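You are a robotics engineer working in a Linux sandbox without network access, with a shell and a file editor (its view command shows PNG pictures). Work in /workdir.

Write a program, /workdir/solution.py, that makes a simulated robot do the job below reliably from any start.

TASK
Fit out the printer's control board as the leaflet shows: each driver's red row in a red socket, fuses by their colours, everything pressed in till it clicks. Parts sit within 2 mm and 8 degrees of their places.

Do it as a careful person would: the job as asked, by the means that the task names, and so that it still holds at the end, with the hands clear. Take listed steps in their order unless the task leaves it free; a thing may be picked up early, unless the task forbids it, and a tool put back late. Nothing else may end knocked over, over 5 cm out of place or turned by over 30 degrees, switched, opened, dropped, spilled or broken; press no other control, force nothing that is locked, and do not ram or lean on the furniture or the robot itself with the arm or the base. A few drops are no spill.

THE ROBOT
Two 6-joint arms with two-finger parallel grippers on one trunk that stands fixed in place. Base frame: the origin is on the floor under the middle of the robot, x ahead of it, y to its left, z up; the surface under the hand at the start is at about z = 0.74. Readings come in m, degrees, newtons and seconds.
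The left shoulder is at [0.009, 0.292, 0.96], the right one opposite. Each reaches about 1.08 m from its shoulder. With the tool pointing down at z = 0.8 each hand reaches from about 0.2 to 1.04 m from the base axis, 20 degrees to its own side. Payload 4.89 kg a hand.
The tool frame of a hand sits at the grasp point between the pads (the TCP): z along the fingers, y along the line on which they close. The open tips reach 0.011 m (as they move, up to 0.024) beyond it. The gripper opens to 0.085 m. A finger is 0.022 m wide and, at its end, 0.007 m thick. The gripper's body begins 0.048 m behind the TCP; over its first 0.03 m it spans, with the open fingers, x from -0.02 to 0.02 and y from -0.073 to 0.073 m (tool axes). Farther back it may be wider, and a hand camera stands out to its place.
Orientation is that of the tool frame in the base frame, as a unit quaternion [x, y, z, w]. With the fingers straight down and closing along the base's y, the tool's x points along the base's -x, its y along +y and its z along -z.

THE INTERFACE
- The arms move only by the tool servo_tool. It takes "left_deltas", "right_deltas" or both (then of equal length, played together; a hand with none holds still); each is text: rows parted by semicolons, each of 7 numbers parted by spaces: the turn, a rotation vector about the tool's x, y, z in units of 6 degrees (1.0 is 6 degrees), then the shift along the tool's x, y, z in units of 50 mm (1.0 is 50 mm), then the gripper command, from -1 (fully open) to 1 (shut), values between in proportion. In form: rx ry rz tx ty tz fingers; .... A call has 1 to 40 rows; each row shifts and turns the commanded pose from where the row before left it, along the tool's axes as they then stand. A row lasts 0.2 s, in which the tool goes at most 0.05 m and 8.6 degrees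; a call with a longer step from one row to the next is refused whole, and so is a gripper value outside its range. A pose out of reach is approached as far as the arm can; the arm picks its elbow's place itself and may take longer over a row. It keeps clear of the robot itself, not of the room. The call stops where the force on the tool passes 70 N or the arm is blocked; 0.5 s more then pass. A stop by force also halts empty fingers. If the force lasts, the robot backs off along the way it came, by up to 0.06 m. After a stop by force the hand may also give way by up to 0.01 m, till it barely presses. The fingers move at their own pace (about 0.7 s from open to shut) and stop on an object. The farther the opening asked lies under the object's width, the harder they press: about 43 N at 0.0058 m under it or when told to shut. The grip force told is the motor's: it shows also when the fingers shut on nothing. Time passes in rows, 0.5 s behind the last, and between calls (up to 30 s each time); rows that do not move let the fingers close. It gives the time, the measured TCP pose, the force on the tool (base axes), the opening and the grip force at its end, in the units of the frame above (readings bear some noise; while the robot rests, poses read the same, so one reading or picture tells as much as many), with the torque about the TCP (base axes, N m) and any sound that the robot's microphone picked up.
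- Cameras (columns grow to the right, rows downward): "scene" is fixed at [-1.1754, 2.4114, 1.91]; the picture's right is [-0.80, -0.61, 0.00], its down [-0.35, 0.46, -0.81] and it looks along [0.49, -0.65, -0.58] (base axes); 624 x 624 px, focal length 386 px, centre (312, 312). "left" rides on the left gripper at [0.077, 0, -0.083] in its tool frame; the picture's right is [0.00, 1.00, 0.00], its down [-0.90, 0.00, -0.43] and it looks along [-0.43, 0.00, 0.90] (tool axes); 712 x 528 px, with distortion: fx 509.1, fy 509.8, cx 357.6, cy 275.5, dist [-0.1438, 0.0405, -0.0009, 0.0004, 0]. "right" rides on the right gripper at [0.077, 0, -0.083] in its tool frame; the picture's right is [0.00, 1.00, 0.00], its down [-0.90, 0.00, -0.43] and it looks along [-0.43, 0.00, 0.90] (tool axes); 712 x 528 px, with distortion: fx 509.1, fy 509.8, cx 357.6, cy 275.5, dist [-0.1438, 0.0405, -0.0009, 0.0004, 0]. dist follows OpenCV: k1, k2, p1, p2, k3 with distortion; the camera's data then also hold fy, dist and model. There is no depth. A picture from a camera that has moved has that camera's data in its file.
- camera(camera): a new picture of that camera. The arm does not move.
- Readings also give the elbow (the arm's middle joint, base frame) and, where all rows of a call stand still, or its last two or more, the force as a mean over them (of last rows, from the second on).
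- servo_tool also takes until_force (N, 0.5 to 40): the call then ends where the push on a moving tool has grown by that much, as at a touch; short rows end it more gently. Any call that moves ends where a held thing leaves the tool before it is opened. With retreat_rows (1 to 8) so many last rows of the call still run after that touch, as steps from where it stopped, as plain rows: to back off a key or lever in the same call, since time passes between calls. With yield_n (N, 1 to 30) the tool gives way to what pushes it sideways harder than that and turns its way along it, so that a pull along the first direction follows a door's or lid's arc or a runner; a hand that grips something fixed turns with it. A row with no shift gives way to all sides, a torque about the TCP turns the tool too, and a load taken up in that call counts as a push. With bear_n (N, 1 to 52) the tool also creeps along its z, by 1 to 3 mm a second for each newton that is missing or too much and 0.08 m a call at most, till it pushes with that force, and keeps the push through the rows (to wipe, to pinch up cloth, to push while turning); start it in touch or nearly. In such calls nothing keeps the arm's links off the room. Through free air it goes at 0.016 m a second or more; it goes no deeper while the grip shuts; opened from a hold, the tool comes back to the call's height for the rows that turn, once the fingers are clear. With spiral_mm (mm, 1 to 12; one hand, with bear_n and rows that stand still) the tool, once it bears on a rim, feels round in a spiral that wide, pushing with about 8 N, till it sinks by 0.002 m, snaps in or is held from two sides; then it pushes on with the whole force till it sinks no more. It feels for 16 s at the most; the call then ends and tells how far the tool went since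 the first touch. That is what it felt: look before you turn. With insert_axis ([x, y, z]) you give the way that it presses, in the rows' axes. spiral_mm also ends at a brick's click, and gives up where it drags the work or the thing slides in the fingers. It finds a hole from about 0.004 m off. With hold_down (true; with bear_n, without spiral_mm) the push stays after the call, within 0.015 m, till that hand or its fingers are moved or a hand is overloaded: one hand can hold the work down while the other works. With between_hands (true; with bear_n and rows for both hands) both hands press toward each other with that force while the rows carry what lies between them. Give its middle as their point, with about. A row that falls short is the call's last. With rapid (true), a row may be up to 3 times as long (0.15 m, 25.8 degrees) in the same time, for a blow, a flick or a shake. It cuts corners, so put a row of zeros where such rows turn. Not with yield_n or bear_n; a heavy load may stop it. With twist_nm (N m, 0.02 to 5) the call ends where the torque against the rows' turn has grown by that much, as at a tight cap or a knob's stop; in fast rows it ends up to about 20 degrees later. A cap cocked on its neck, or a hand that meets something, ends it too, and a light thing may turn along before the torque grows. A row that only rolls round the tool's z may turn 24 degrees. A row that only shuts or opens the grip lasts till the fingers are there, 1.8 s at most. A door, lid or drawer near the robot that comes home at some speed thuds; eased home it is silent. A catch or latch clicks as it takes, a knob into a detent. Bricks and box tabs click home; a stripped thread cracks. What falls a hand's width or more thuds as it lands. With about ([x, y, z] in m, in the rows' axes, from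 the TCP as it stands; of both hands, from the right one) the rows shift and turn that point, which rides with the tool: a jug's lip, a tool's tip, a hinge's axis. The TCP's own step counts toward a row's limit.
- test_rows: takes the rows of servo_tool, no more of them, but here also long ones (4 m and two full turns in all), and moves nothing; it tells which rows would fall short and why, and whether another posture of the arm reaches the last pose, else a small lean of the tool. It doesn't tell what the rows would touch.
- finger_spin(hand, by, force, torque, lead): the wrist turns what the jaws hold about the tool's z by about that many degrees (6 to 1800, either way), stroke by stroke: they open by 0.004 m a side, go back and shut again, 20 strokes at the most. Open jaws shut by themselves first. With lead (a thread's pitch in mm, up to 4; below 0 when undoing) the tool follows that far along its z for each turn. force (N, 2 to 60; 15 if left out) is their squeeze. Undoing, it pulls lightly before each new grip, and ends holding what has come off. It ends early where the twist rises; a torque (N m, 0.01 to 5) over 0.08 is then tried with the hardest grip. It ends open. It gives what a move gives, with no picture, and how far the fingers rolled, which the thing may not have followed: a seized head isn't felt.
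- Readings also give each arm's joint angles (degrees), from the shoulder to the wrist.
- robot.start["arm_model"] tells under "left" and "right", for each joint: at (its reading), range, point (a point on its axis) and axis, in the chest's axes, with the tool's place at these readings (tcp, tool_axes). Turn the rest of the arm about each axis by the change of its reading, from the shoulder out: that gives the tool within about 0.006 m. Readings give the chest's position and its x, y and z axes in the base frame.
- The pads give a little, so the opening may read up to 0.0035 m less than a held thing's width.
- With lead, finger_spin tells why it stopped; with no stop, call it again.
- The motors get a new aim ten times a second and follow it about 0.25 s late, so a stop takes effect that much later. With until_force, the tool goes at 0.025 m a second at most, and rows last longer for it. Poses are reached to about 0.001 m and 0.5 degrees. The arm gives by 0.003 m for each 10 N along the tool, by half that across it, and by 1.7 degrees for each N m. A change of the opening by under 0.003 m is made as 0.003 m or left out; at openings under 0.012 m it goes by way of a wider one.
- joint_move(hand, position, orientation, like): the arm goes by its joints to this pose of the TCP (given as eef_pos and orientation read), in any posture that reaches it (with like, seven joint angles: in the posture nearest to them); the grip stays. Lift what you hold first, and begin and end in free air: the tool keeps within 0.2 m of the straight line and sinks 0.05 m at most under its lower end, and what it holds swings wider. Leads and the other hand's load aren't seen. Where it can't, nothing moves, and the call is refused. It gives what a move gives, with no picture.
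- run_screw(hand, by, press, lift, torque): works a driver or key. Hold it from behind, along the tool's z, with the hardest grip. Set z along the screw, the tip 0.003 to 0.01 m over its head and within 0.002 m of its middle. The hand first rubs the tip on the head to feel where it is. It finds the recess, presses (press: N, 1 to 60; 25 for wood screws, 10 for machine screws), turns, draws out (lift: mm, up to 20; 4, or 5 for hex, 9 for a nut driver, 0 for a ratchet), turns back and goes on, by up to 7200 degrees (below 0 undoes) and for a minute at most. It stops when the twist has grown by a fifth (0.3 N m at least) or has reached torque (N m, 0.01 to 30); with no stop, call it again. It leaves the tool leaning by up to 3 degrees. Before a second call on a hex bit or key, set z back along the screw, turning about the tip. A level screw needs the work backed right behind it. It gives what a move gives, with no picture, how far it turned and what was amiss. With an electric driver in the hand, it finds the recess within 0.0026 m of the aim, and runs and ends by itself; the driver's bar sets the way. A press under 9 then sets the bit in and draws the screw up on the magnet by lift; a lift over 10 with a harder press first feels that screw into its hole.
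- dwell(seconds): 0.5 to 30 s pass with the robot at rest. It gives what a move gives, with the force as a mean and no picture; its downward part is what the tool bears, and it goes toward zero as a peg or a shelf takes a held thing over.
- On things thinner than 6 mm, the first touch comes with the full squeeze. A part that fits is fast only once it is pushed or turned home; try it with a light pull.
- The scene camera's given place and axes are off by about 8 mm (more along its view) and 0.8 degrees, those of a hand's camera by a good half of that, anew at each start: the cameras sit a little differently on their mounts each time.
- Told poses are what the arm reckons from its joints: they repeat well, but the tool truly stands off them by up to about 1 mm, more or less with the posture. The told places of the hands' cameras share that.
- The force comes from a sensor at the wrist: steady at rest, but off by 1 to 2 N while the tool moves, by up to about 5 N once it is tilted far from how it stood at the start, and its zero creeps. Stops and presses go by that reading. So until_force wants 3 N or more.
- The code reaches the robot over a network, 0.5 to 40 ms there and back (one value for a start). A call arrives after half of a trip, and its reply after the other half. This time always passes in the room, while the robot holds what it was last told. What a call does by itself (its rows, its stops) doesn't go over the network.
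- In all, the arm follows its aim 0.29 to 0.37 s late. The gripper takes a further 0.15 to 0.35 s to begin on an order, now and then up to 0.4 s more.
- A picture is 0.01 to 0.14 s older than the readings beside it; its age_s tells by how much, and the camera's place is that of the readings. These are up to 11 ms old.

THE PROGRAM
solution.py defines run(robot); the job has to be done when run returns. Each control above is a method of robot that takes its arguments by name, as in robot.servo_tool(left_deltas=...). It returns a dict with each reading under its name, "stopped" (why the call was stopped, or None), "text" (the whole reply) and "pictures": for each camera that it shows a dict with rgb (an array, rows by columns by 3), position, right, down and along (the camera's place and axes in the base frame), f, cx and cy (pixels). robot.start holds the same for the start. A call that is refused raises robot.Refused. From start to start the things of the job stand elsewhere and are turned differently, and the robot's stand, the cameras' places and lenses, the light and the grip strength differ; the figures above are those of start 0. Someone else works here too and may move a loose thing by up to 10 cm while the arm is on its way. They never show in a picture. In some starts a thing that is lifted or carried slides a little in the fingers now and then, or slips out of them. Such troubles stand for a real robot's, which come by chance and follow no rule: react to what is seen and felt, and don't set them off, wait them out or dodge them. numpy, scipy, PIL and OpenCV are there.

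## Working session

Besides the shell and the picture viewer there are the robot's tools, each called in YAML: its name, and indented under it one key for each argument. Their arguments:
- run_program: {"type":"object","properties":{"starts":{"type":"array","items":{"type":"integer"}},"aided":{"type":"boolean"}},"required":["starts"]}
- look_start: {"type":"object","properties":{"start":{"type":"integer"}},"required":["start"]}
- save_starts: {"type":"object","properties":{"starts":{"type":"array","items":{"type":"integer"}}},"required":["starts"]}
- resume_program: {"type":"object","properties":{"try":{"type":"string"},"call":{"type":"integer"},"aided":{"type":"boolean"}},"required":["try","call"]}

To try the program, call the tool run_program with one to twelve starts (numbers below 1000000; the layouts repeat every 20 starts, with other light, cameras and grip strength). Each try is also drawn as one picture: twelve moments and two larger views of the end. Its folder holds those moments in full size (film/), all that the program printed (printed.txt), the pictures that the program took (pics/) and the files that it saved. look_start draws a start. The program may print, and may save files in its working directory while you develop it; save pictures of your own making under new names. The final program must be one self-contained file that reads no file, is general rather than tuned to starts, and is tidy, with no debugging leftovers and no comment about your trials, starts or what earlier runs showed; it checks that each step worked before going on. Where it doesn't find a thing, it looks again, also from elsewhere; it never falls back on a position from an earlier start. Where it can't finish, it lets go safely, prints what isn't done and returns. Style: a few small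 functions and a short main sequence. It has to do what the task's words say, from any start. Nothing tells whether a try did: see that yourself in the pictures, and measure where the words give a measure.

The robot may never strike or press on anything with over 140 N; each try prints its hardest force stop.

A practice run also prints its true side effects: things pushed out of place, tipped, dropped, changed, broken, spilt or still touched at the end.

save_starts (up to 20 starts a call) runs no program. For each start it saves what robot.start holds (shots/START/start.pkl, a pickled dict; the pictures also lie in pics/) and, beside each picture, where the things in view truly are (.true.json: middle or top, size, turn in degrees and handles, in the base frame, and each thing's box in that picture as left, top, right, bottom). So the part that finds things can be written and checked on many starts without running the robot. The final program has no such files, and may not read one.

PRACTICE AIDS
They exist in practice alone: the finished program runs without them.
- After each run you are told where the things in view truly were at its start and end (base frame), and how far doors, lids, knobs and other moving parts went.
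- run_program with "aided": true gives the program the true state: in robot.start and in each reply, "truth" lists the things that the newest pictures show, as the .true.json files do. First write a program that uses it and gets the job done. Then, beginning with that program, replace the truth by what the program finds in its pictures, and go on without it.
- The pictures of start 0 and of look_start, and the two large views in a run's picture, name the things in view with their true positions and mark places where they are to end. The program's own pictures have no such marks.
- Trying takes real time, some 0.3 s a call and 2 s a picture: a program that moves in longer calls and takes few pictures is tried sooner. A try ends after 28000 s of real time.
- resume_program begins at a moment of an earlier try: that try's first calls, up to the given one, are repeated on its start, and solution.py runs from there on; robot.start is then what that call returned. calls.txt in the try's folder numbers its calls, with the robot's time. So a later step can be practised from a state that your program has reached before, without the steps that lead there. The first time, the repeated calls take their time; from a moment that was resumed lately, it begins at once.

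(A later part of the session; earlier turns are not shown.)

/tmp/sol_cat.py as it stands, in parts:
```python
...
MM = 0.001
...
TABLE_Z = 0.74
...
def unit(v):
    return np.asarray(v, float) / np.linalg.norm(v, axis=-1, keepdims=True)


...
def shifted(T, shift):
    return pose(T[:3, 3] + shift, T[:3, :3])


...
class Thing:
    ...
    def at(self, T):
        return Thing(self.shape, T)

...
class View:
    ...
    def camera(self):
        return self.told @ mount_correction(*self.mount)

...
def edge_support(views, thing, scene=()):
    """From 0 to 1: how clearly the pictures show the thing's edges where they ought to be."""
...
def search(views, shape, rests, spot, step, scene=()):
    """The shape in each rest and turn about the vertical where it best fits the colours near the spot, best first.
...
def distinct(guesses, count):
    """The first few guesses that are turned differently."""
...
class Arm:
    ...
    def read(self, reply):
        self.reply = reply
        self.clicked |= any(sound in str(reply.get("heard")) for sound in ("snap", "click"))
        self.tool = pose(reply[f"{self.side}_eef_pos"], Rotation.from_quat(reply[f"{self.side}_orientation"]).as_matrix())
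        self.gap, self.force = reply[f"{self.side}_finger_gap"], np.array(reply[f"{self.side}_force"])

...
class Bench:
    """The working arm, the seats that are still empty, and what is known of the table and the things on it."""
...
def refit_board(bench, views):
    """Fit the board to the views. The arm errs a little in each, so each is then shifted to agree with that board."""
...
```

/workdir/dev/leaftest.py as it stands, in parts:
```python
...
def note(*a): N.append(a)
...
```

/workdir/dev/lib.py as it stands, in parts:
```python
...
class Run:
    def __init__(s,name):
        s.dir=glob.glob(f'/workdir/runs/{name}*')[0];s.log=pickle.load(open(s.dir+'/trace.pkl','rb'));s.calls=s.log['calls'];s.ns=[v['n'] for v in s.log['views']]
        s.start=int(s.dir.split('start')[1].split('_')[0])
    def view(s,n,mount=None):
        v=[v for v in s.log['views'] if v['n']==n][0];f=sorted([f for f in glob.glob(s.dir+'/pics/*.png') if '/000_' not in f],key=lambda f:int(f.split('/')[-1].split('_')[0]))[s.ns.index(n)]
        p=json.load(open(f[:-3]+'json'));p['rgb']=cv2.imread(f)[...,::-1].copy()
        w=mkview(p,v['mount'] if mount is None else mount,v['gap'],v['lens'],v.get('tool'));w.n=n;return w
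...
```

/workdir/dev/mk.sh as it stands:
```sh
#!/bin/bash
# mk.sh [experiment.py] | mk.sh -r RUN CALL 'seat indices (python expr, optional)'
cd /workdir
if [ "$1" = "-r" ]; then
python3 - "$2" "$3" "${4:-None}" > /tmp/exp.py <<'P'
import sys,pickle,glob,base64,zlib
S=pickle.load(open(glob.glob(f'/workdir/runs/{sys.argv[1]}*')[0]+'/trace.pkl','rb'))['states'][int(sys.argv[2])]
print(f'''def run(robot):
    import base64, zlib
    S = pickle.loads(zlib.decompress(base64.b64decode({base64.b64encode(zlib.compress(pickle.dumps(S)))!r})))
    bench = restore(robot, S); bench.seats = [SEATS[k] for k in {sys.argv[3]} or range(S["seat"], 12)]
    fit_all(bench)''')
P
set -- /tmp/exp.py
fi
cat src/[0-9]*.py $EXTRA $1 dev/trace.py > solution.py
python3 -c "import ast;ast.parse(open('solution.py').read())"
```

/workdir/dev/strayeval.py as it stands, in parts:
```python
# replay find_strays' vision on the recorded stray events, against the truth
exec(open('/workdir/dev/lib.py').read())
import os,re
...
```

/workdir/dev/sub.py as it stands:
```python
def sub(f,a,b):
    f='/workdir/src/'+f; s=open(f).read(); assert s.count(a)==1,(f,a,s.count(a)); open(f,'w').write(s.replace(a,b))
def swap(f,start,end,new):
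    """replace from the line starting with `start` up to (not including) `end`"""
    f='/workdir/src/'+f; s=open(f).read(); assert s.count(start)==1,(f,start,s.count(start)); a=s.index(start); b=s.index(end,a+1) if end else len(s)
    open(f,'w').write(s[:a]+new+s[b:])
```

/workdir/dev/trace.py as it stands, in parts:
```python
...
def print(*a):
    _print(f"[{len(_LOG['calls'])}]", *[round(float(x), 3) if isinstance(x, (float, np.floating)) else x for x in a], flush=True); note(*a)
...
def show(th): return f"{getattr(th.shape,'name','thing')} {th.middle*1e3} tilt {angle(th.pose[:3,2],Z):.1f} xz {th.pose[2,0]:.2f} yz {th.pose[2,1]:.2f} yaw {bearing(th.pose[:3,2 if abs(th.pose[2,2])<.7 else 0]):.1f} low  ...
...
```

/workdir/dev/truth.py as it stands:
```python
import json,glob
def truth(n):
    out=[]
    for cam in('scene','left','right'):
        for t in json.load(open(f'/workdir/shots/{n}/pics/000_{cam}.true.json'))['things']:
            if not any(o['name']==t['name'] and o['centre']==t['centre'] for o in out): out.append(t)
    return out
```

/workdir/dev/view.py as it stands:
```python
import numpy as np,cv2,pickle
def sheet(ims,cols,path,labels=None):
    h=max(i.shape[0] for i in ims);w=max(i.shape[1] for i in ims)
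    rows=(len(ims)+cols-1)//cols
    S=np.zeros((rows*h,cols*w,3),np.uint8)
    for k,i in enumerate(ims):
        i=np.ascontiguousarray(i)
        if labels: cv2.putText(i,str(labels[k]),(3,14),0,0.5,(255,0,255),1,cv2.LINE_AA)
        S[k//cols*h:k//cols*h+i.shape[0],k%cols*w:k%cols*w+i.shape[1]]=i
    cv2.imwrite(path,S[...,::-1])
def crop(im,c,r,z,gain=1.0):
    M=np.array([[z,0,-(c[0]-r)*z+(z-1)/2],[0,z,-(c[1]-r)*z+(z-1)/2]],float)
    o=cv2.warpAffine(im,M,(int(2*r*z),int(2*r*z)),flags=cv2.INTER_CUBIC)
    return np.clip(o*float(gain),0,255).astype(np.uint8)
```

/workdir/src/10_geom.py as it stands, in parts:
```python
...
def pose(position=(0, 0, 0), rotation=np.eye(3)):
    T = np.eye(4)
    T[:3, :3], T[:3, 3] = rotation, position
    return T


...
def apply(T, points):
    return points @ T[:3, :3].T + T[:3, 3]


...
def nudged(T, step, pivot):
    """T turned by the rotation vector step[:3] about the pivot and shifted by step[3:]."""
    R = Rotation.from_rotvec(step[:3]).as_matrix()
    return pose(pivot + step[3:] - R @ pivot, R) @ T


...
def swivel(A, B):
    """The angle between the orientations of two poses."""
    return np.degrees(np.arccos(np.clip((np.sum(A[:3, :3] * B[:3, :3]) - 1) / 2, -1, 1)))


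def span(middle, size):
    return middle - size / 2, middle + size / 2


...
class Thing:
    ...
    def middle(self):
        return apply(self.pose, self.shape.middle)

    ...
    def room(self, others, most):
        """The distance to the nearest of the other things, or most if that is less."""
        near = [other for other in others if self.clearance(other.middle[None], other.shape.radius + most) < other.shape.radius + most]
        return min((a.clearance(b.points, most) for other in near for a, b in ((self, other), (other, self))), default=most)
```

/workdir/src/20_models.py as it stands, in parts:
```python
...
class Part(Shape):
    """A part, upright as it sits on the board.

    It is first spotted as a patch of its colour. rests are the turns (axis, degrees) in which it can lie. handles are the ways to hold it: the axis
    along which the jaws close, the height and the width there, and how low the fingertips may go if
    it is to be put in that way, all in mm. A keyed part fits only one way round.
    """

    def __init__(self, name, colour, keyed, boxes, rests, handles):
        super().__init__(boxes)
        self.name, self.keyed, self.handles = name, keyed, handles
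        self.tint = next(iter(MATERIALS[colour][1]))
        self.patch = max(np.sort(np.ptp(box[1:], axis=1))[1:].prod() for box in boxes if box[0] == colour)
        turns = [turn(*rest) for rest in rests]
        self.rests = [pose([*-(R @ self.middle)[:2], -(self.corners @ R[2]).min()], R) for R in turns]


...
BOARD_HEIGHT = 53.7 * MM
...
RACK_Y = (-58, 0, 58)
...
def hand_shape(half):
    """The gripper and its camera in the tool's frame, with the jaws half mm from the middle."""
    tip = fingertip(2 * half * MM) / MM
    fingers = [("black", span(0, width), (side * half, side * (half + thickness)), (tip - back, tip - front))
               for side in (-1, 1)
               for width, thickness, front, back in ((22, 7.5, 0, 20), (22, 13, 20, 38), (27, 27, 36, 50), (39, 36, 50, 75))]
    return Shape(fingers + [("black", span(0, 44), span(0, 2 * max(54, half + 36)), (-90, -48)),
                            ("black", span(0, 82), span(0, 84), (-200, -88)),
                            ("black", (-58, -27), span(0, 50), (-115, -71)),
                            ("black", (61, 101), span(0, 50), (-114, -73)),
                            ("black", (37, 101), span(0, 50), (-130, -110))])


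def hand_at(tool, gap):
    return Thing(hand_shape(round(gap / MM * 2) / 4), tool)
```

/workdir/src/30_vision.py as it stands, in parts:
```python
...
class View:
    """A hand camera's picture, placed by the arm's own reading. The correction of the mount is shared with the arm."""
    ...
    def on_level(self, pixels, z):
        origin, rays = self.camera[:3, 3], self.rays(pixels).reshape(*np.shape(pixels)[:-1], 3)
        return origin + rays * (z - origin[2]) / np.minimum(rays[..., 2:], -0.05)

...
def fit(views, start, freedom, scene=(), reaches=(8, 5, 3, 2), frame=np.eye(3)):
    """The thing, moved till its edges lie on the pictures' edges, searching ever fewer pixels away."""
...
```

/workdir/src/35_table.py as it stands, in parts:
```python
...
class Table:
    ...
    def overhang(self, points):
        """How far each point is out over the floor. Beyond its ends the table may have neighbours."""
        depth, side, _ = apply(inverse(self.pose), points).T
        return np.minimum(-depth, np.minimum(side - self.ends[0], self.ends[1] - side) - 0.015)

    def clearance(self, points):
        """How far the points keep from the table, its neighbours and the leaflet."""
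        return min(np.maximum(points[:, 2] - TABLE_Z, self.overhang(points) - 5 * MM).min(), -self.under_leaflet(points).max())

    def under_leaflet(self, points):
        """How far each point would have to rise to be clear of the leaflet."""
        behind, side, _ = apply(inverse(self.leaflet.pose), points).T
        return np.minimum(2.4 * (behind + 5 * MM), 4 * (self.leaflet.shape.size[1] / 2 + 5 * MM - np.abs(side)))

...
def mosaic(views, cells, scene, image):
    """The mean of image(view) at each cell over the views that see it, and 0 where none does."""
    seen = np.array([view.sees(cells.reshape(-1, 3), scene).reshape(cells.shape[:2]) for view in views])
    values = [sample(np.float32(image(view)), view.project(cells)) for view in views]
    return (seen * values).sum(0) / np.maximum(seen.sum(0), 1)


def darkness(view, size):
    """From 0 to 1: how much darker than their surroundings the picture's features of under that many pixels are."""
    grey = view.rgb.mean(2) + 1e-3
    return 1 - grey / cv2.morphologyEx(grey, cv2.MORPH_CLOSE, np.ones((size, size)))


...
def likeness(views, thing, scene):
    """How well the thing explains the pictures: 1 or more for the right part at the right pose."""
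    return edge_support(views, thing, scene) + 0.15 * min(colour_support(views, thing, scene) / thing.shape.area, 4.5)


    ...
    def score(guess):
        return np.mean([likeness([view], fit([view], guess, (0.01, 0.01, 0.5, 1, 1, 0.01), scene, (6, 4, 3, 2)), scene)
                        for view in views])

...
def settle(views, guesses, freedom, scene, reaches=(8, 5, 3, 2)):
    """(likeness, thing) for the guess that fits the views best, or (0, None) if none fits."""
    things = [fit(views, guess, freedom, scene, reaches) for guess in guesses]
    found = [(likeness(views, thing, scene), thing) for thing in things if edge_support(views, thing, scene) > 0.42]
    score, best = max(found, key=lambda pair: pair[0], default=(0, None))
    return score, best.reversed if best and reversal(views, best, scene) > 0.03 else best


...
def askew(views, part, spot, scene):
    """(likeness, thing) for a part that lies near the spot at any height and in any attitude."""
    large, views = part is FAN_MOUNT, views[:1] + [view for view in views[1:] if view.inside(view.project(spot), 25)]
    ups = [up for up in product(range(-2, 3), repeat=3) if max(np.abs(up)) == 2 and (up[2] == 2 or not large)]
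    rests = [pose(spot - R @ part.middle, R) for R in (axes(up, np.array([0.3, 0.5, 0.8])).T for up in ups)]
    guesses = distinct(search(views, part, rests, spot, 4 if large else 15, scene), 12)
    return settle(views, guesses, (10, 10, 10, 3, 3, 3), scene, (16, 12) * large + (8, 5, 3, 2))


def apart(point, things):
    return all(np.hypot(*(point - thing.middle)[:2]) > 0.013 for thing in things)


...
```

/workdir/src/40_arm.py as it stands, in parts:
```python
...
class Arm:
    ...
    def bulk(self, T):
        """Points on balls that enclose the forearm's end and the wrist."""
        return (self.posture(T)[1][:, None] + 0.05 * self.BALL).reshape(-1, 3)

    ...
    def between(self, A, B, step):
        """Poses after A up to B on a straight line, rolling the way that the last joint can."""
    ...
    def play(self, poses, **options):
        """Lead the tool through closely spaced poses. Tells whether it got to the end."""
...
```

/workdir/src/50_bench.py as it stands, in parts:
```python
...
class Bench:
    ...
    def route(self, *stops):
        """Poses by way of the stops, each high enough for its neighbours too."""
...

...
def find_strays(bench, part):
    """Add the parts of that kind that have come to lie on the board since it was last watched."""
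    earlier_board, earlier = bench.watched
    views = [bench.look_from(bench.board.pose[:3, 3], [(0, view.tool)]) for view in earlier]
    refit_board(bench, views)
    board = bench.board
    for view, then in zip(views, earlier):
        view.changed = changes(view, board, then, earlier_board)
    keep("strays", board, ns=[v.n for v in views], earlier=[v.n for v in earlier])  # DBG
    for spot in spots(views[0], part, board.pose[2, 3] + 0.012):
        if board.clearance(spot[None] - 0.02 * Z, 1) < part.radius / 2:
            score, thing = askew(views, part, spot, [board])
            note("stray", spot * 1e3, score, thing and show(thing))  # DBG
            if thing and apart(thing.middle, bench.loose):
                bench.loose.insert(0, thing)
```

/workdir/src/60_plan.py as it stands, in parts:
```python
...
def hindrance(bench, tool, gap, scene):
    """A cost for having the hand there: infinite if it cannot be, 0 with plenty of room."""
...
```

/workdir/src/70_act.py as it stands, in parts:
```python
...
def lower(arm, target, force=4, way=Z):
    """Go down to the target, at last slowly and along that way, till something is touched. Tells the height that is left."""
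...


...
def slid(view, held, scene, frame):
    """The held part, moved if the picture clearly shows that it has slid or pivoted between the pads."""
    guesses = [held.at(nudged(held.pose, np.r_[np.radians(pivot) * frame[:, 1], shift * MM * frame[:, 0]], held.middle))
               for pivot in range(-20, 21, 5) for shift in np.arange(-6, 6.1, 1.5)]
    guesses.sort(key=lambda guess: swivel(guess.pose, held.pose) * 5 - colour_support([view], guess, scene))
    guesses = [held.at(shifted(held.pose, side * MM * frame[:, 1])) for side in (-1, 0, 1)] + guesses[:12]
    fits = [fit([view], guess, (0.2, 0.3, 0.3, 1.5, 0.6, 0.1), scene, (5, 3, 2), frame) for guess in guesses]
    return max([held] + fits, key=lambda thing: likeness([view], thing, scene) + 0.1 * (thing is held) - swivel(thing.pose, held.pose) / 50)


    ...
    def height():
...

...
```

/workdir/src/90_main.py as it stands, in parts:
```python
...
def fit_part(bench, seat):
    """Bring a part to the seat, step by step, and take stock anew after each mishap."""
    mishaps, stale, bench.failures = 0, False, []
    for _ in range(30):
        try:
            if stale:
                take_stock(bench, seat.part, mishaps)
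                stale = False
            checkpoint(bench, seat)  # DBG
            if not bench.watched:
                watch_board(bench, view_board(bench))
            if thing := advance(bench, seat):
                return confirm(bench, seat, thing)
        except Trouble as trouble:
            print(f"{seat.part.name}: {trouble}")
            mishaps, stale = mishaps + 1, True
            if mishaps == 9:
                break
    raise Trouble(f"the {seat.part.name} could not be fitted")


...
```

```bash
cd /workdir && cat > dev/aligneval.py <<'E'
# replay refit_board on the recorded view_board events: support before and after the alignment
exec(open('/workdir/dev/lib.py').read())
import os
for d in sorted(sum([glob.glob('/workdir/runs/'+p) for p in sys.argv[1:]],[])):
    R=Run(os.path.basename(d)); out=[]
    for n,tag,things,more in R.log['notes']:
        if tag not in ('watch','strays'): continue
        board=R.things(tag,n)[0]
        views=[R.view(m) for m in more['ns']]
        b=Bench(None,board,[]); before=edge_support(views,board)
        try: refit_board(b,views); ok=''
        except Trouble: ok='!'
        out.append(f"{tag[0]}{n}:{before:.2f}>{edge_support(views,b.board):.2f}{ok}")
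    print(d[-11:],*out,flush=True)
E
(python3 dev/aligneval.py '035_start16' '035_start15' '039_start2*' > /tmp/a1.txt 2>&1 &) ; timeout 550 python3 dev/aligneval.py '031*' '039_start3*' > /tmp/a2.txt 2>&1; cat /tmp/a1.txt /tmp/a2.txt
```

```text
035_start15 w50:0.62>0.63 s135:0.61>0.62 w153:0.65>0.66 w217:0.62>0.62 w281:0.61>0.63 s382:0.62>0.62 w402:0.64>0.66 s454:0.66>0.66 w531:0.61>0.62 s622:0.61>0.62 w641:0.66>0.66 w705:0.61>0.63 s793:0.60>0.62 w813:0.64>0.66 s864:0.65>0.65 s956:0.64>0.64 w1014:0.60>0.62 s1117:0.61>0.61 s1266:0.61>0.61 w1321:0.60>0.62 s1409:0.60>0.61 w1451:0.59>0.61
035_start16 w50:0.59>0.61 s143:0.58>0.60 w163:0.57>0.61 w230:0.57>0.61 w314:0.59>0.61 s422:0.58>0.59 w441:0.60>0.60 w522:0.57>0.61 s570:0.58>0.61 s607:0.54>0.61 s644:0.57>0.61 s681:0.58>0.61 s718:0.57>0.61 s755:0.60>0.62 s792:0.53>0.61 s829:0.59>0.61
039_start20 w49:0.60>0.65 w111:0.57>0.65 s179:0.63>0.65 w261:0.59>0.63 w309:0.62>0.65 w374:0.61>0.64 w457:0.60>0.65 w517:0.59>0.66 w581:0.63>0.66 w641:0.63>0.65 w708:0.62>0.66 w768:0.62>0.64 w831:0.59>0.64 w874:0.56>0.63
039_start22 w51:0.52>0.62 w112:0.56>0.63 w154:0.55>0.62 w215:0.56>0.62 w293:0.54>0.63 w371:0.57>0.63 w431:0.57>0.64 w493:0.56>0.63 w557:0.56>0.63 w621:0.52>0.64 w686:0.52>0.62 w747:0.53>0.61 w790:0.49>0.58
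039_start27 w52:0.56>0.57 w114:0.56>0.57 s166:0.57>0.57 s220:0.55>0.57 w281:0.57>0.57 w361:0.56>0.57 w426:0.56>0.57 s475:0.56>0.57 w551:0.57>0.57 w613:0.56>0.57 w679:0.58>0.58 s735:0.55>0.57 w801:0.56>0.58 w861:0.55>0.56 w923:0.55>0.58 w984:0.56>0.58 w1043:0.55>0.59
039_start29 w55:0.58>0.61 s104:0.58>0.60 w185:0.60>0.61 w228:0.58>0.62 w309:0.61>0.63 w387:0.57>0.62 w468:0.62>0.63 w531:0.60>0.63 w596:0.61>0.63 w677:0.58>0.63 w743:0.58>0.62 w805:0.59>0.61 w866:0.60>0.61 w915:0.57>0.59
031_start10 w53:0.68>0.70 w112:0.69>0.70 w172:0.66>0.68 w247:0.67>0.69 w323:0.68>0.69 w400:0.68>0.70 w460:0.69>0.70 s526:0.68>0.70 w585:0.68>0.70 w644:0.68>0.70 w706:0.69>0.70 s760:0.67>0.70 w817:0.68>0.69 w876:0.63>0.67 w924:0.66>0.67
031_start17 w59:0.57>0.69 w123:0.58>0.69 w183:0.58>0.69 w265:0.57>0.68 s346:0.56>0.68 w388:0.57>0.67 w471:0.57>0.67 w538:0.52>0.67 w600:0.51>0.66 w664:0.57>0.67 w730:0.55>0.67 s823:0.55>0.66 s895:0.54>0.66 w933:0.55>0.66 w1015:0.57>0.66 w1060:0.47>0.62
031_start18 w52:0.64>0.65 w112:0.66>0.68 w189:0.65>0.67 w254:0.66>0.67 w316:0.63>0.66 s365:0.65>0.66 w408:0.65>0.66 w467:0.62>0.65 w525:0.63>0.65 s577:0.62>0.65 w637:0.62>0.65 w698:0.61>0.64 w759:0.63>0.64 w834:0.64>0.64 w881:0.61>0.65
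031_start19 w50:0.61>0.63 w110:0.61>0.63 w175:0.60>0.63 w241:0.58>0.63 w288:0.61>0.62 w351:0.61>0.62 w411:0.60>0.63 w476:0.61>0.63 w556:0.60>0.63 w621:0.60>0.64 w681:0.60>0.62 w742:0.56>0.61 w785:0.59>0.60
031_start26 w56:0.66>0.67 w118:0.62>0.67 w179:0.64>0.67 w245:0.64>0.67 s314:0.65>0.66 w358:0.64>0.65 w440:0.64>0.66 s489:0.65>0.65 s537:0.64>0.66 s585:0.65>0.65 s635:0.64>0.66 s683:0.64>0.66 w762:0.66>0.67 w828:0.65>0.66 w887:0.65>0.66 w948:0.62>0.63 s998:0.61>0.62 w1074:0.64>0.66 w1140:0.63>0.65 w1182:0.62>0.66
/031_start3 w52:0.55>0.63 w111:0.52>0.63 w173:0.54>0.62 w239:0.52>0.62 w287:0.59>0.62 w364:0.52>0.62 s417:0.56>0.62 w475:0.54>0.61 w532:0.56>0.63 w593:0.56>0.62 w655:0.53>0.60 w721:0.53>0.62 w784:0.53>0.62 w827:0.52>0.62
039_start36 w50:0.47>0.65 s118:0.46>0.65 w164:0.44>0.65 w234:0.45>0.64 w315:0.44>0.63 w395:0.45>0.63 w476:0.46>0.63 w555:0.45>0.63 w622:0.45>0.63 w684:0.46>0.64 w747:0.46>0.63 w806:0.44>0.61 s906:0.43>0.61 s956:0.44>0.61 s1006:0.43>0.61 s1080:0.42>0.61 s1154:0.44>0.61 s1223:0.44>0.61 w1262:0.44>0.61 w1310:0.41>0.61
039_start38 w55:0.63>0.64 w119:0.68>0.69 s200:0.68>0.69 w246:0.67>0.68 w309:0.65>0.68 w372:0.63>0.67 w414:0.63>0.66 s468:0.66>0.67 w512:0.66>0.67 w577:0.65>0.67 w654:0.65>0.67 w720:0.64>0.66 w779:0.63>0.65 s847:0.64>0.65 w927:0.63>0.64 w970:0.62>0.64
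```

```bash
cd /workdir && python3 - <<'E'
exec(open('dev/sub.py').read())
sub('35_table.py','''    guesses = distinct(search(views, part, rests, spot, 4 if large else 15, scene), 12)
    return settle(views, guesses, (10, 10, 10, 3, 3, 3), scene, (16, 12) * large + (8, 5, 3, 2))
''','''    guesses, best = distinct(search(views, part, rests, spot, 4 if large else 15, scene), 12), (0, None)
    for nearer in np.array((0, 6, 12, -6))[:, None] * MM * unit(views[0].camera[:3, 3] - spot):
        if best[0] < 0.8:
            moved = [guess.at(shifted(guess.pose, nearer)) for guess in guesses]
            found = settle(views, moved, (10, 10, 10, 3, 3, 3), scene, (16, 12) * large + (8, 5, 3, 2))
            best = max(best, found, key=lambda pair: pair[0])
    return best
''')
E
(python3 dev/strayeval.py '034_start13' 2>&1 | cut -c1-220 > /tmp/s2.txt &); ONLY=relay timeout 500 python3 dev/strayeval.py '035_start15' | cut -c1-220; sleep 200; cat /tmp/s2.txt
```

```text
035_start15 956 relay true [0.806, -0.246, 0.816] 68.0 8 | [-0.99  0.29  1.22] tilt 1 yaw 68 like 0.64; 33s
034_start13 159 driver true [0.839, -0.079, 0.808] -96.0 0 | [ 0.82  0.34 -0.14] tilt 0 yaw -98 like 0.65; 12s
034_start13 444 driver true [0.83, -0.163, 0.808] -96.0 0 | [ 0.51 -0.72  0.67] tilt 6 yaw -98 like 0.85; 21s
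034_start13 627 red fuse true [0.796, -0.057, 0.81] 84.0 1 | [0.96 0.37 1.23] tilt 1 yaw 84 like 1.08; 19s
034_start13 776 yellow fuse true [0.791, -0.109, 0.81] -96.0 1 | [0.34 0.43 1.54] tilt 1 yaw -96 like 0.96; 20s
034_start13 882 relay true [0.777, -0.141, 0.813] 84.0 34 | [-0.28 -0.24  1.51] tilt 33 yaw 84 like 0.92; 18s
034_start13 1036 plug true [0.776, -0.174, 0.81] -96.0 18 | [-0.16 -0.28  1.34] tilt 17 yaw -95 like 0.71; 37s
034_start13 1088 plug true [0.777, -0.179, 0.809] -100.0 29 | [ 0.4  -0.56  1.43] tilt 28 yaw -100 like 0.78; 23s
```

```bash
cd /workdir && python3 - <<'E'
exec(open('dev/sub.py').read())
swap('35_table.py','''    guesses, best = distinct(search(views''','''def apart(''','''    guesses, best = distinct(search(views, part, rests, spot, 4 if large else 15, scene), 12), (0, None)
    for nearer in (0, 10 * MM * unit(views[0].camera[:3, 3] - spot)):
        if best[0] < 0.8:
            moved = [guess.at(shifted(guess.pose, nearer)) for guess in guesses]
            found = settle(views, moved, (10, 10, 10, 3, 3, 3), scene, (16, 12) * large + (8, 5, 3, 2))
            best = max(best, found, key=lambda pair: pair[0])
    return best


''')
E
grep -n "def askew" -A 18 src/35_table.py; ONLY=relay timeout 500 python3 dev/strayeval.py '035_start15' | cut -c1-220
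```

```text
152:def askew(views, part, spot, scene):
153-    """(likeness, thing) for a part that lies near the spot at any height and in any attitude."""
154-    large, views = part is FAN_MOUNT, views[:1] + [view for view in views[1:] if view.inside(view.project(spot), 25)]
155-    ups = [up for up in product(range(-2, 3), repeat=3) if max(np.abs(up)) == 2 and (up[2] == 2 or not large)]
156-    rests = [pose(spot - R @ part.middle, R) for R in (axes(up, np.array([0.3, 0.5, 0.8])).T for up in ups)]
157-    guesses, best = distinct(search(views, part, rests, spot, 4 if large else 15, scene), 12), (0, None)
158-    for nearer in (0, 10 * MM * unit(views[0].camera[:3, 3] - spot)):
159-        if best[0] < 0.8:
160-            moved = [guess.at(shifted(guess.pose, nearer)) for guess in guesses]
161-            found = settle(views, moved, (10, 10, 10, 3, 3, 3), scene, (16, 12) * large + (8, 5, 3, 2))
162-            best = max(best, found, key=lambda pair: pair[0])
163-    return best
164-
165-
166-def apart(point, things):
167-    return all(np.hypot(*(point - thing.middle)[:2]) > 0.013 for thing in things)
168-
169-
170-def find_parts(views, table, scene, wanted):
035_start15 956 relay true [0.806, -0.246, 0.816] 68.0 8 | [-0.98  0.26  1.18] tilt 1 yaw 68 like 0.65; 24s
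```

```bash
cd /workdir && python3 - <<'E'
exec(open('dev/sub.py').read())
swap('20_models.py','''    It is first spotted as a patch''','''    def __init__(self, name, colour''','''    It is first spotted as a patch of its colour. A keyed part fits only one way round. rests are the
    turns (axis, degrees) in which it can lie. handles are the ways to hold it: the axis along which the
    jaws close, the height and the width there, and how low the fingertips may go if it is to be put in
    that way, all in mm.
    """

''')
sub('90_main.py','''    except Trouble as trouble:
        print(f"Stopped:''','''    except Exception as trouble:
        print(f"Stopped:''')
E
cat > dev/final.sh <<'E'
#!/bin/bash
# the final file: src without the debugging lines
cd /workdir
cat src/[0-9]*.py | grep -v '# DBG$' > ${1:-solution.py}
python3 -c "import ast,sys;ast.parse(open('${1:-solution.py}').read())"
E
chmod +x dev/final.sh; dev/final.sh /tmp/final.py; wc /tmp/final.py; grep -n "DBG\|note(\|keep(\|checkpoint\|show(" /tmp/final.py; awk 'length>128{print FILENAME":"FNR": "length}' /tmp/final.py; python3 -m pyflakes /tmp/final.py 2>&1 | head; python3 -m pycodestyle --version; python3 - <<'E'
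import ast,re,collections
s=open('/tmp/final.py').read(); t=ast.parse(s)
words=collections.Counter(re.findall(r'[A-Za-z_]\w*',s))
for n in ast.walk(t):
    if isinstance(n,(ast.FunctionDef,ast.ClassDef)) and words[n.name]<2: print('unused',n.name)
    if isinstance(n,(ast.Import,ast.ImportFrom)):
        for a in n.names:
            if words[a.asname or a.name]<2: print('unused import',a.name)
    if isinstance(n,ast.FunctionDef):
        st={x.id for x in ast.walk(n) if isinstance(x,ast.Name) and isinstance(x.ctx,ast.Store)}|{a.arg for a in n.args.args}
        ld={x.id for x in ast.walk(n) if isinstance(x,ast.Name) and isinstance(x.ctx,ast.Load)}
        if st-ld-{'_','self'}: print('unused local',n.name,st-ld)
        if n.end_lineno-n.lineno>27: print('long',n.name,n.end_lineno-n.lineno)
    if isinstance(n,ast.Attribute) and isinstance(n.ctx,ast.Store) and words[n.attr]<2: print('unused attr',n.attr)
for n in t.body:
    if isinstance(n,ast.Assign):
        for x in ast.walk(n.targets[0]):
            if isinstance(x,ast.Name) and words[x.id]<2: print('unused const',x.id)
print(len(re.findall(r'\n\n\n\n',s)), len(re.findall(r' +\n',s)))
E
```

```text
 1638 10345 81087 /tmp/final.py
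/tmp/final.py:190: 135
/tmp/final.py:593: 130
/tmp/final.py:970: 129
/tmp/final.py:1193: 129
/tmp/final.py:1263: 132
/tmp/final.py:1331: 131
/tmp/final.py:1392: 140
python3.13: No module named pyflakes
unused local find_strays {'score'}
long insert 34
unused run
0 0
python3.13: No module named pycodestyle
```

```bash
cd /workdir && awk 'length>122{print FNR": "$0}' /tmp/final.py | cut -c1-170; grep -n "#" /tmp/final.py | grep -v -- "-----"
```

```text
190:         near = [other for other in others if self.clearance(other.middle[None], other.shape.radius + most) < other.shape.radius + most]
191:         return min((a.clearance(b.points, most) for other in near for a, b in ((self, other), (other, self))), default=most)
322:                for width, thickness, front, back in ((22, 7.5, 0, 20), (22, 13, 20, 38), (27, 27, 36, 50), (39, 36, 50, 75))]
562:             scores = sum(cv2.matchTemplate(evidence[m], np.float32(material == m), cv2.TM_CCORR) for m in set(shape.material))
593:         guesses = search([view], shape, [pose((TABLE_Z + BOARD_HEIGHT) * Z)], view.on_level(pixel, TABLE_Z + BOARD_HEIGHT / 2), 4)
594:         boards = [fit([view], guess, (0.3, 0.3, 5, 8, 8, 8), reaches=(16, 12, 8, 5, 3, 2)) for guess in distinct(guesses, 2)]
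656:         """For each yaw, (score, pose) where all of the stripes(across, along in mm) match the cells' image, best first."""
660:             matches = [cv2.filter2D(image, -1, stripe, borderType=cv2.BORDER_CONSTANT) for stripe in stripes(across, along)]
695:         return min(np.maximum(points[:, 2] - TABLE_Z, self.overhang(points) - 5 * MM).min(), -self.under_leaflet(points).max())
740:         return [(np.abs(across) < 5) * np.select([np.abs(along - y) < 13, np.abs(along - y) < 26], [1.0, -1.0]) for y in RACK_Y]
742:     dark = mosaic(views, table.cells + 0.01 * Z, scene, lambda view: np.minimum(darkness(view, 25), 0.5)) * (table.free > 0.04)
755:     """How much better a keyed part fits the other way round. The two look so alike that each view may shift them a little."""
921:         """Push straight down with that force, and shift sideways. The aim is left as far below the tool as the arm gives."""
937:         return View(self.robot.camera(camera=self.side)["pictures"][self.side], self.tool, self.lens, self.mount, self.gap)
963:         """How far the points must rise to be above the floor and the leaflet. Out beyond the table's edge they may be lower."""
970:         """The pose at travelling height. An empty hand passes over everything; a part is carried just clear of what is below."""
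974:         points = np.r_[apply(T, hand_at(T, arm.gap).shape.cloud), apply(T @ arm.held.pose, arm.held.shape.cloud), arm.bulk(T)]
988:         for corner in apply(self.board.pose, np.array(list(product((-0.15, 0.15), (-0.105, 0.105), (0,))))) if arm.held else ():
991:                 found.append(self.route(start, A, pose(corner, way[int(len(way) * before / (before + after))][:3, :3]), B, end))
1193:             cost = 0.5 * rank + 3 * closing[2] + (tilt / 45) ** 2 + (degrees / (14 if seating else 45)) ** 2 + 0.4 * (5 - on_pad)
1200:     """The carries that get a part out of a tight place by whatever of it the pads can squeeze, the more squarely the better."""
1228:     if bench.table.clearance(points) < 0.7 * MM or hand.room(scene, MM) < 0.7 * MM or bench.board.clearance(bulk, 0.01) < 0.01:
1263:             cost += max(hindrance(bench, shifted(station @ level, slack * table.pose[:3, 0]), 0.03, scene) for slack in (0, 2 * MM))
1329:     """Go down to the target, at last slowly and along that way, till something is touched. Tells the height that is left."""
1331:     arm.play(arm.between(arm.aim, far, 5 * MM) + arm.between(far, near, 5 * MM) + arm.between(near, target, MM), until_force=force)
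1392:     return max([held] + fits, key=lambda thing: likeness([view], thing, scene) + 0.1 * (thing is held) - swivel(thing.pose, held.pose) / 50)
1563:     in_socket = np.hypot(*offset[:2, 3]) < 1.6 * MM and offset[2, 3] < (seat.depth + 1) * MM and swivel(offset, pose()) < 9
196:# Each material's colour relative to the table top, and how readily its pixels show each tint.
272:# The board's frame is in the middle of its top face: x along the row of drivers, y towards that row.
288:# The fuse rack as it looks, and as an obstacle: the fingers may come down on its thin plate as on the table.
303:# In the leaflet's order.
```

```bash
cd /workdir && python3 - <<'E'
exec(open('dev/sub.py').read())
sub('10_geom.py','''        near = [other for other in others if self.clearance(other.middle[None], other.shape.radius + most) < other.shape.radius + most]
        return min((a.clearance(b.points, most) for other in near for a, b in ((self, other), (other, self))), default=most)
''','''        reaches = [(other, other.shape.radius + most) for other in others]
        near = [other for other, reach in reaches if self.clearance(other.middle[None], reach) < reach]
        pairs = [pair for other in near for pair in ((self, other), (other, self))]
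        return min((a.clearance(b.points, most) for a, b in pairs), default=most)
''')
sub('20_models.py','''    fingers = [("black", span(0, width), (side * half, side * (half + thickness)), (tip - back, tip - front))
               for side in (-1, 1)
               for width, thickness, front, back in ((22, 7.5, 0, 20), (22, 13, 20, 38), (27, 27, 36, 50), (39, 36, 50, 75))]
''','''    links = (22, 7.5, 0, 20), (22, 13, 20, 38), (27, 27, 36, 50), (39, 36, 50, 75)
    fingers = [("black", span(0, width), (side * half, side * (half + thickness)), (tip - back, tip - front))
               for side in (-1, 1) for width, thickness, front, back in links]
''')
sub('30_vision.py','''            scores = sum(cv2.matchTemplate(evidence[m], np.float32(material == m), cv2.TM_CCORR) for m in set(shape.material))
''','''            scores = sum(cv2.matchTemplate(evidence[m], np.float32(material == m), cv2.TM_CCORR)
                         for m in set(shape.material))
''')
sub('30_vision.py','''        guesses = search([view], shape, [pose((TABLE_Z + BOARD_HEIGHT) * Z)], view.on_level(pixel, TABLE_Z + BOARD_HEIGHT / 2), 4)
        boards = [fit([view], guess, (0.3, 0.3, 5, 8, 8, 8), reaches=(16, 12, 8, 5, 3, 2)) for guess in distinct(guesses, 2)]
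''','''        spot = view.on_level(pixel, TABLE_Z + BOARD_HEIGHT / 2)
        guesses = distinct(search([view], shape, [pose((TABLE_Z + BOARD_HEIGHT) * Z)], spot, 4), 2)
        boards = [fit([view], guess, (0.3, 0.3, 5, 8, 8, 8), reaches=(16, 12, 8, 5, 3, 2)) for guess in guesses]
''')
sub('35_table.py','''"""For each yaw, (score, pose) where all of the stripes(across, along in mm) match the cells' image, best first."""''','''"""For each yaw, (score, pose) where all stripes(across, along in mm) match the cells' image, best first."""''')
sub('35_table.py','''            matches = [cv2.filter2D(image, -1, stripe, borderType=cv2.BORDER_CONSTANT) for stripe in stripes(across, along)]
''','''            matches = [cv2.filter2D(image, -1, stripe, borderType=cv2.BORDER_CONSTANT)
                       for stripe in stripes(across, along)]
''')
sub('35_table.py','''        return min(np.maximum(points[:, 2] - TABLE_Z, self.overhang(points) - 5 * MM).min(), -self.under_leaflet(points).max())
''','''        from_top = np.maximum(points[:, 2] - TABLE_Z, self.overhang(points) - 5 * MM)
        return min(from_top.min(), -self.under_leaflet(points).max())
''')
sub('35_table.py','''        return [(np.abs(across) < 5) * np.select([np.abs(along - y) < 13, np.abs(along - y) < 26], [1.0, -1.0]) for y in RACK_Y]
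''','''        return [(np.abs(across) < 5) * np.select([np.abs(along - y) < 13, np.abs(along - y) < 26], [1.0, -1.0])
                for y in RACK_Y]
''')
sub('35_table.py','''    dark = mosaic(views, table.cells + 0.01 * Z, scene, lambda view: np.minimum(darkness(view, 25), 0.5)) * (table.free > 0.04)
''','''    dark = mosaic(views, table.cells + 0.01 * Z, scene, lambda view: np.minimum(darkness(view, 25), 0.5))
    dark = dark * (table.free > 0.04)
''')
sub('35_table.py','''"""How much better a keyed part fits the other way round. The two look so alike that each view may shift them a little."""''','''"""How much better a keyed part fits the other way round. The two look so alike that each view may shift them."""''')
sub('40_arm.py','''"""Push straight down with that force, and shift sideways. The aim is left as far below the tool as the arm gives."""''','''"""Push straight down with that force and shift sideways. The aim stays below the tool by the arm's give."""''')
sub('40_arm.py','''        return View(self.robot.camera(camera=self.side)["pictures"][self.side], self.tool, self.lens, self.mount, self.gap)
''','''        picture = self.robot.camera(camera=self.side)["pictures"][self.side]
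        return View(picture, self.tool, self.lens, self.mount, self.gap)
''')
sub('50_bench.py','''"""How far the points must rise to be above the floor and the leaflet. Out beyond the table's edge they may be lower."""''','''"""How far the points must rise to clear that height and the leaflet. Beyond the table's edge they may be lower."""''')
sub('50_bench.py','''"""The pose at travelling height. An empty hand passes over everything; a part is carried just clear of what is below."""''','''"""The pose at travelling height. An empty hand passes over everything, a part just clear of what is below."""''')
sub('50_bench.py','''        points = np.r_[apply(T, hand_at(T, arm.gap).shape.cloud), apply(T @ arm.held.pose, arm.held.shape.cloud), arm.bulk(T)]
''','''        hand, part = apply(T, hand_at(T, arm.gap).shape.cloud), apply(T @ arm.held.pose, arm.held.shape.cloud)
        points = np.r_[hand, part, arm.bulk(T)]
''')
sub('50_bench.py','''        for corner in apply(self.board.pose, np.array(list(product((-0.15, 0.15), (-0.105, 0.105), (0,))))) if arm.held else ():
            if -self.table.overhang(corner[None])[0] > 0.05:
                before, after = (np.linalg.norm(corner - T[:3, 3]) for T in (A, B))
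                found.append(self.route(start, A, pose(corner, way[int(len(way) * before / (before + after))][:3, :3]), B, end))
''','''        for corner in apply(self.board.pose, np.array(list(product((-0.15, 0.15), (-0.105, 0.105), (0,))))):
            if arm.held and -self.table.overhang(corner[None])[0] > 0.05:
                before, after = (np.linalg.norm(corner - T[:3, 3]) for T in (A, B))
                via = pose(corner, way[int(len(way) * before / (before + after))][:3, :3])
                found.append(self.route(start, A, via, B, end))
''')
sub('50_bench.py','''            score, thing = askew(views, part, spot, [board])
            note("stray", spot * 1e3, score, thing and show(thing))  # DBG
''','''            _, thing = askew(views, part, spot, [board])
            note("stray", spot * 1e3, _, thing and show(thing))  # DBG
''')
sub('60_plan.py','''            cost = 0.5 * rank + 3 * closing[2] + (tilt / 45) ** 2 + (degrees / (14 if seating else 45)) ** 2 + 0.4 * (5 - on_pad)
''','''            leaning = (tilt / 45) ** 2 + (degrees / (14 if seating else 45)) ** 2
            cost = 0.5 * rank + 3 * closing[2] + leaning + 0.4 * (5 - on_pad)
''')
sub('60_plan.py','''"""The carries that get a part out of a tight place by whatever of it the pads can squeeze, the more squarely the better."""''','''"""The carries that get a part out of a tight place by whatever of it the pads can squeeze."""''')
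sub('60_plan.py','''    if bench.table.clearance(points) < 0.7 * MM or hand.room(scene, MM) < 0.7 * MM or bench.board.clearance(bulk, 0.01) < 0.01:
''','''    if (bench.table.clearance(points) < 0.7 * MM or hand.room(scene, MM) < 0.7 * MM
            or bench.board.clearance(bulk, 0.01) < 0.01):
''')
sub('60_plan.py','''            cost += max(hindrance(bench, shifted(station @ level, slack * table.pose[:3, 0]), 0.03, scene) for slack in (0, 2 * MM))
''','''            tools = [shifted(station @ level, slack * table.pose[:3, 0]) for slack in (0, 2 * MM)]
            cost += max(hindrance(bench, tool, 0.03, scene) for tool in tools)
''')
sub('70_act.py','''"""Go down to the target, at last slowly and along that way, till something is touched. Tells the height that is left."""''','''"""Go down to the target, at last slowly and along that way, till something is touched. Tells the height left."""''')
sub('70_act.py','''    arm.play(arm.between(arm.aim, far, 5 * MM) + arm.between(far, near, 5 * MM) + arm.between(near, target, MM), until_force=force)
''','''    path = arm.between(arm.aim, far, 5 * MM) + arm.between(far, near, 5 * MM) + arm.between(near, target, MM)
    arm.play(path, until_force=force)
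''')
sub('70_act.py','''    guesses = [held.at(nudged(held.pose, np.r_[np.radians(pivot)''','''    def score(thing):
        return likeness([view], thing, scene) + 0.1 * (thing is held) - swivel(thing.pose, held.pose) / 50

    guesses = [held.at(nudged(held.pose, np.r_[np.radians(pivot)''')
sub('70_act.py','''    return max([held] + fits, key=lambda thing: likeness([view], thing, scene) + 0.1 * (thing is held) - swivel(thing.pose, held.pose) / 50)
''','''    return max([held] + fits, key=score)
''')
sub('90_main.py','''    in_socket = np.hypot(*offset[:2, 3]) < 1.6 * MM and offset[2, 3] < (seat.depth + 1) * MM and swivel(offset, pose()) < 9
''','''    in_socket = (np.hypot(*offset[:2, 3]) < 1.6 * MM and offset[2, 3] < (seat.depth + 1) * MM
                 and swivel(offset, pose()) < 9)
''')
E
dev/final.sh /tmp/final.py; awk 'length>122{print FNR": "$0}' /tmp/final.py | cut -c1-170; cp -r src bak/src_040; dev/mk.sh
```

```text
972:         """How far the points must rise to clear that height and the leaflet. Beyond the table's edge they may be lower."""
```

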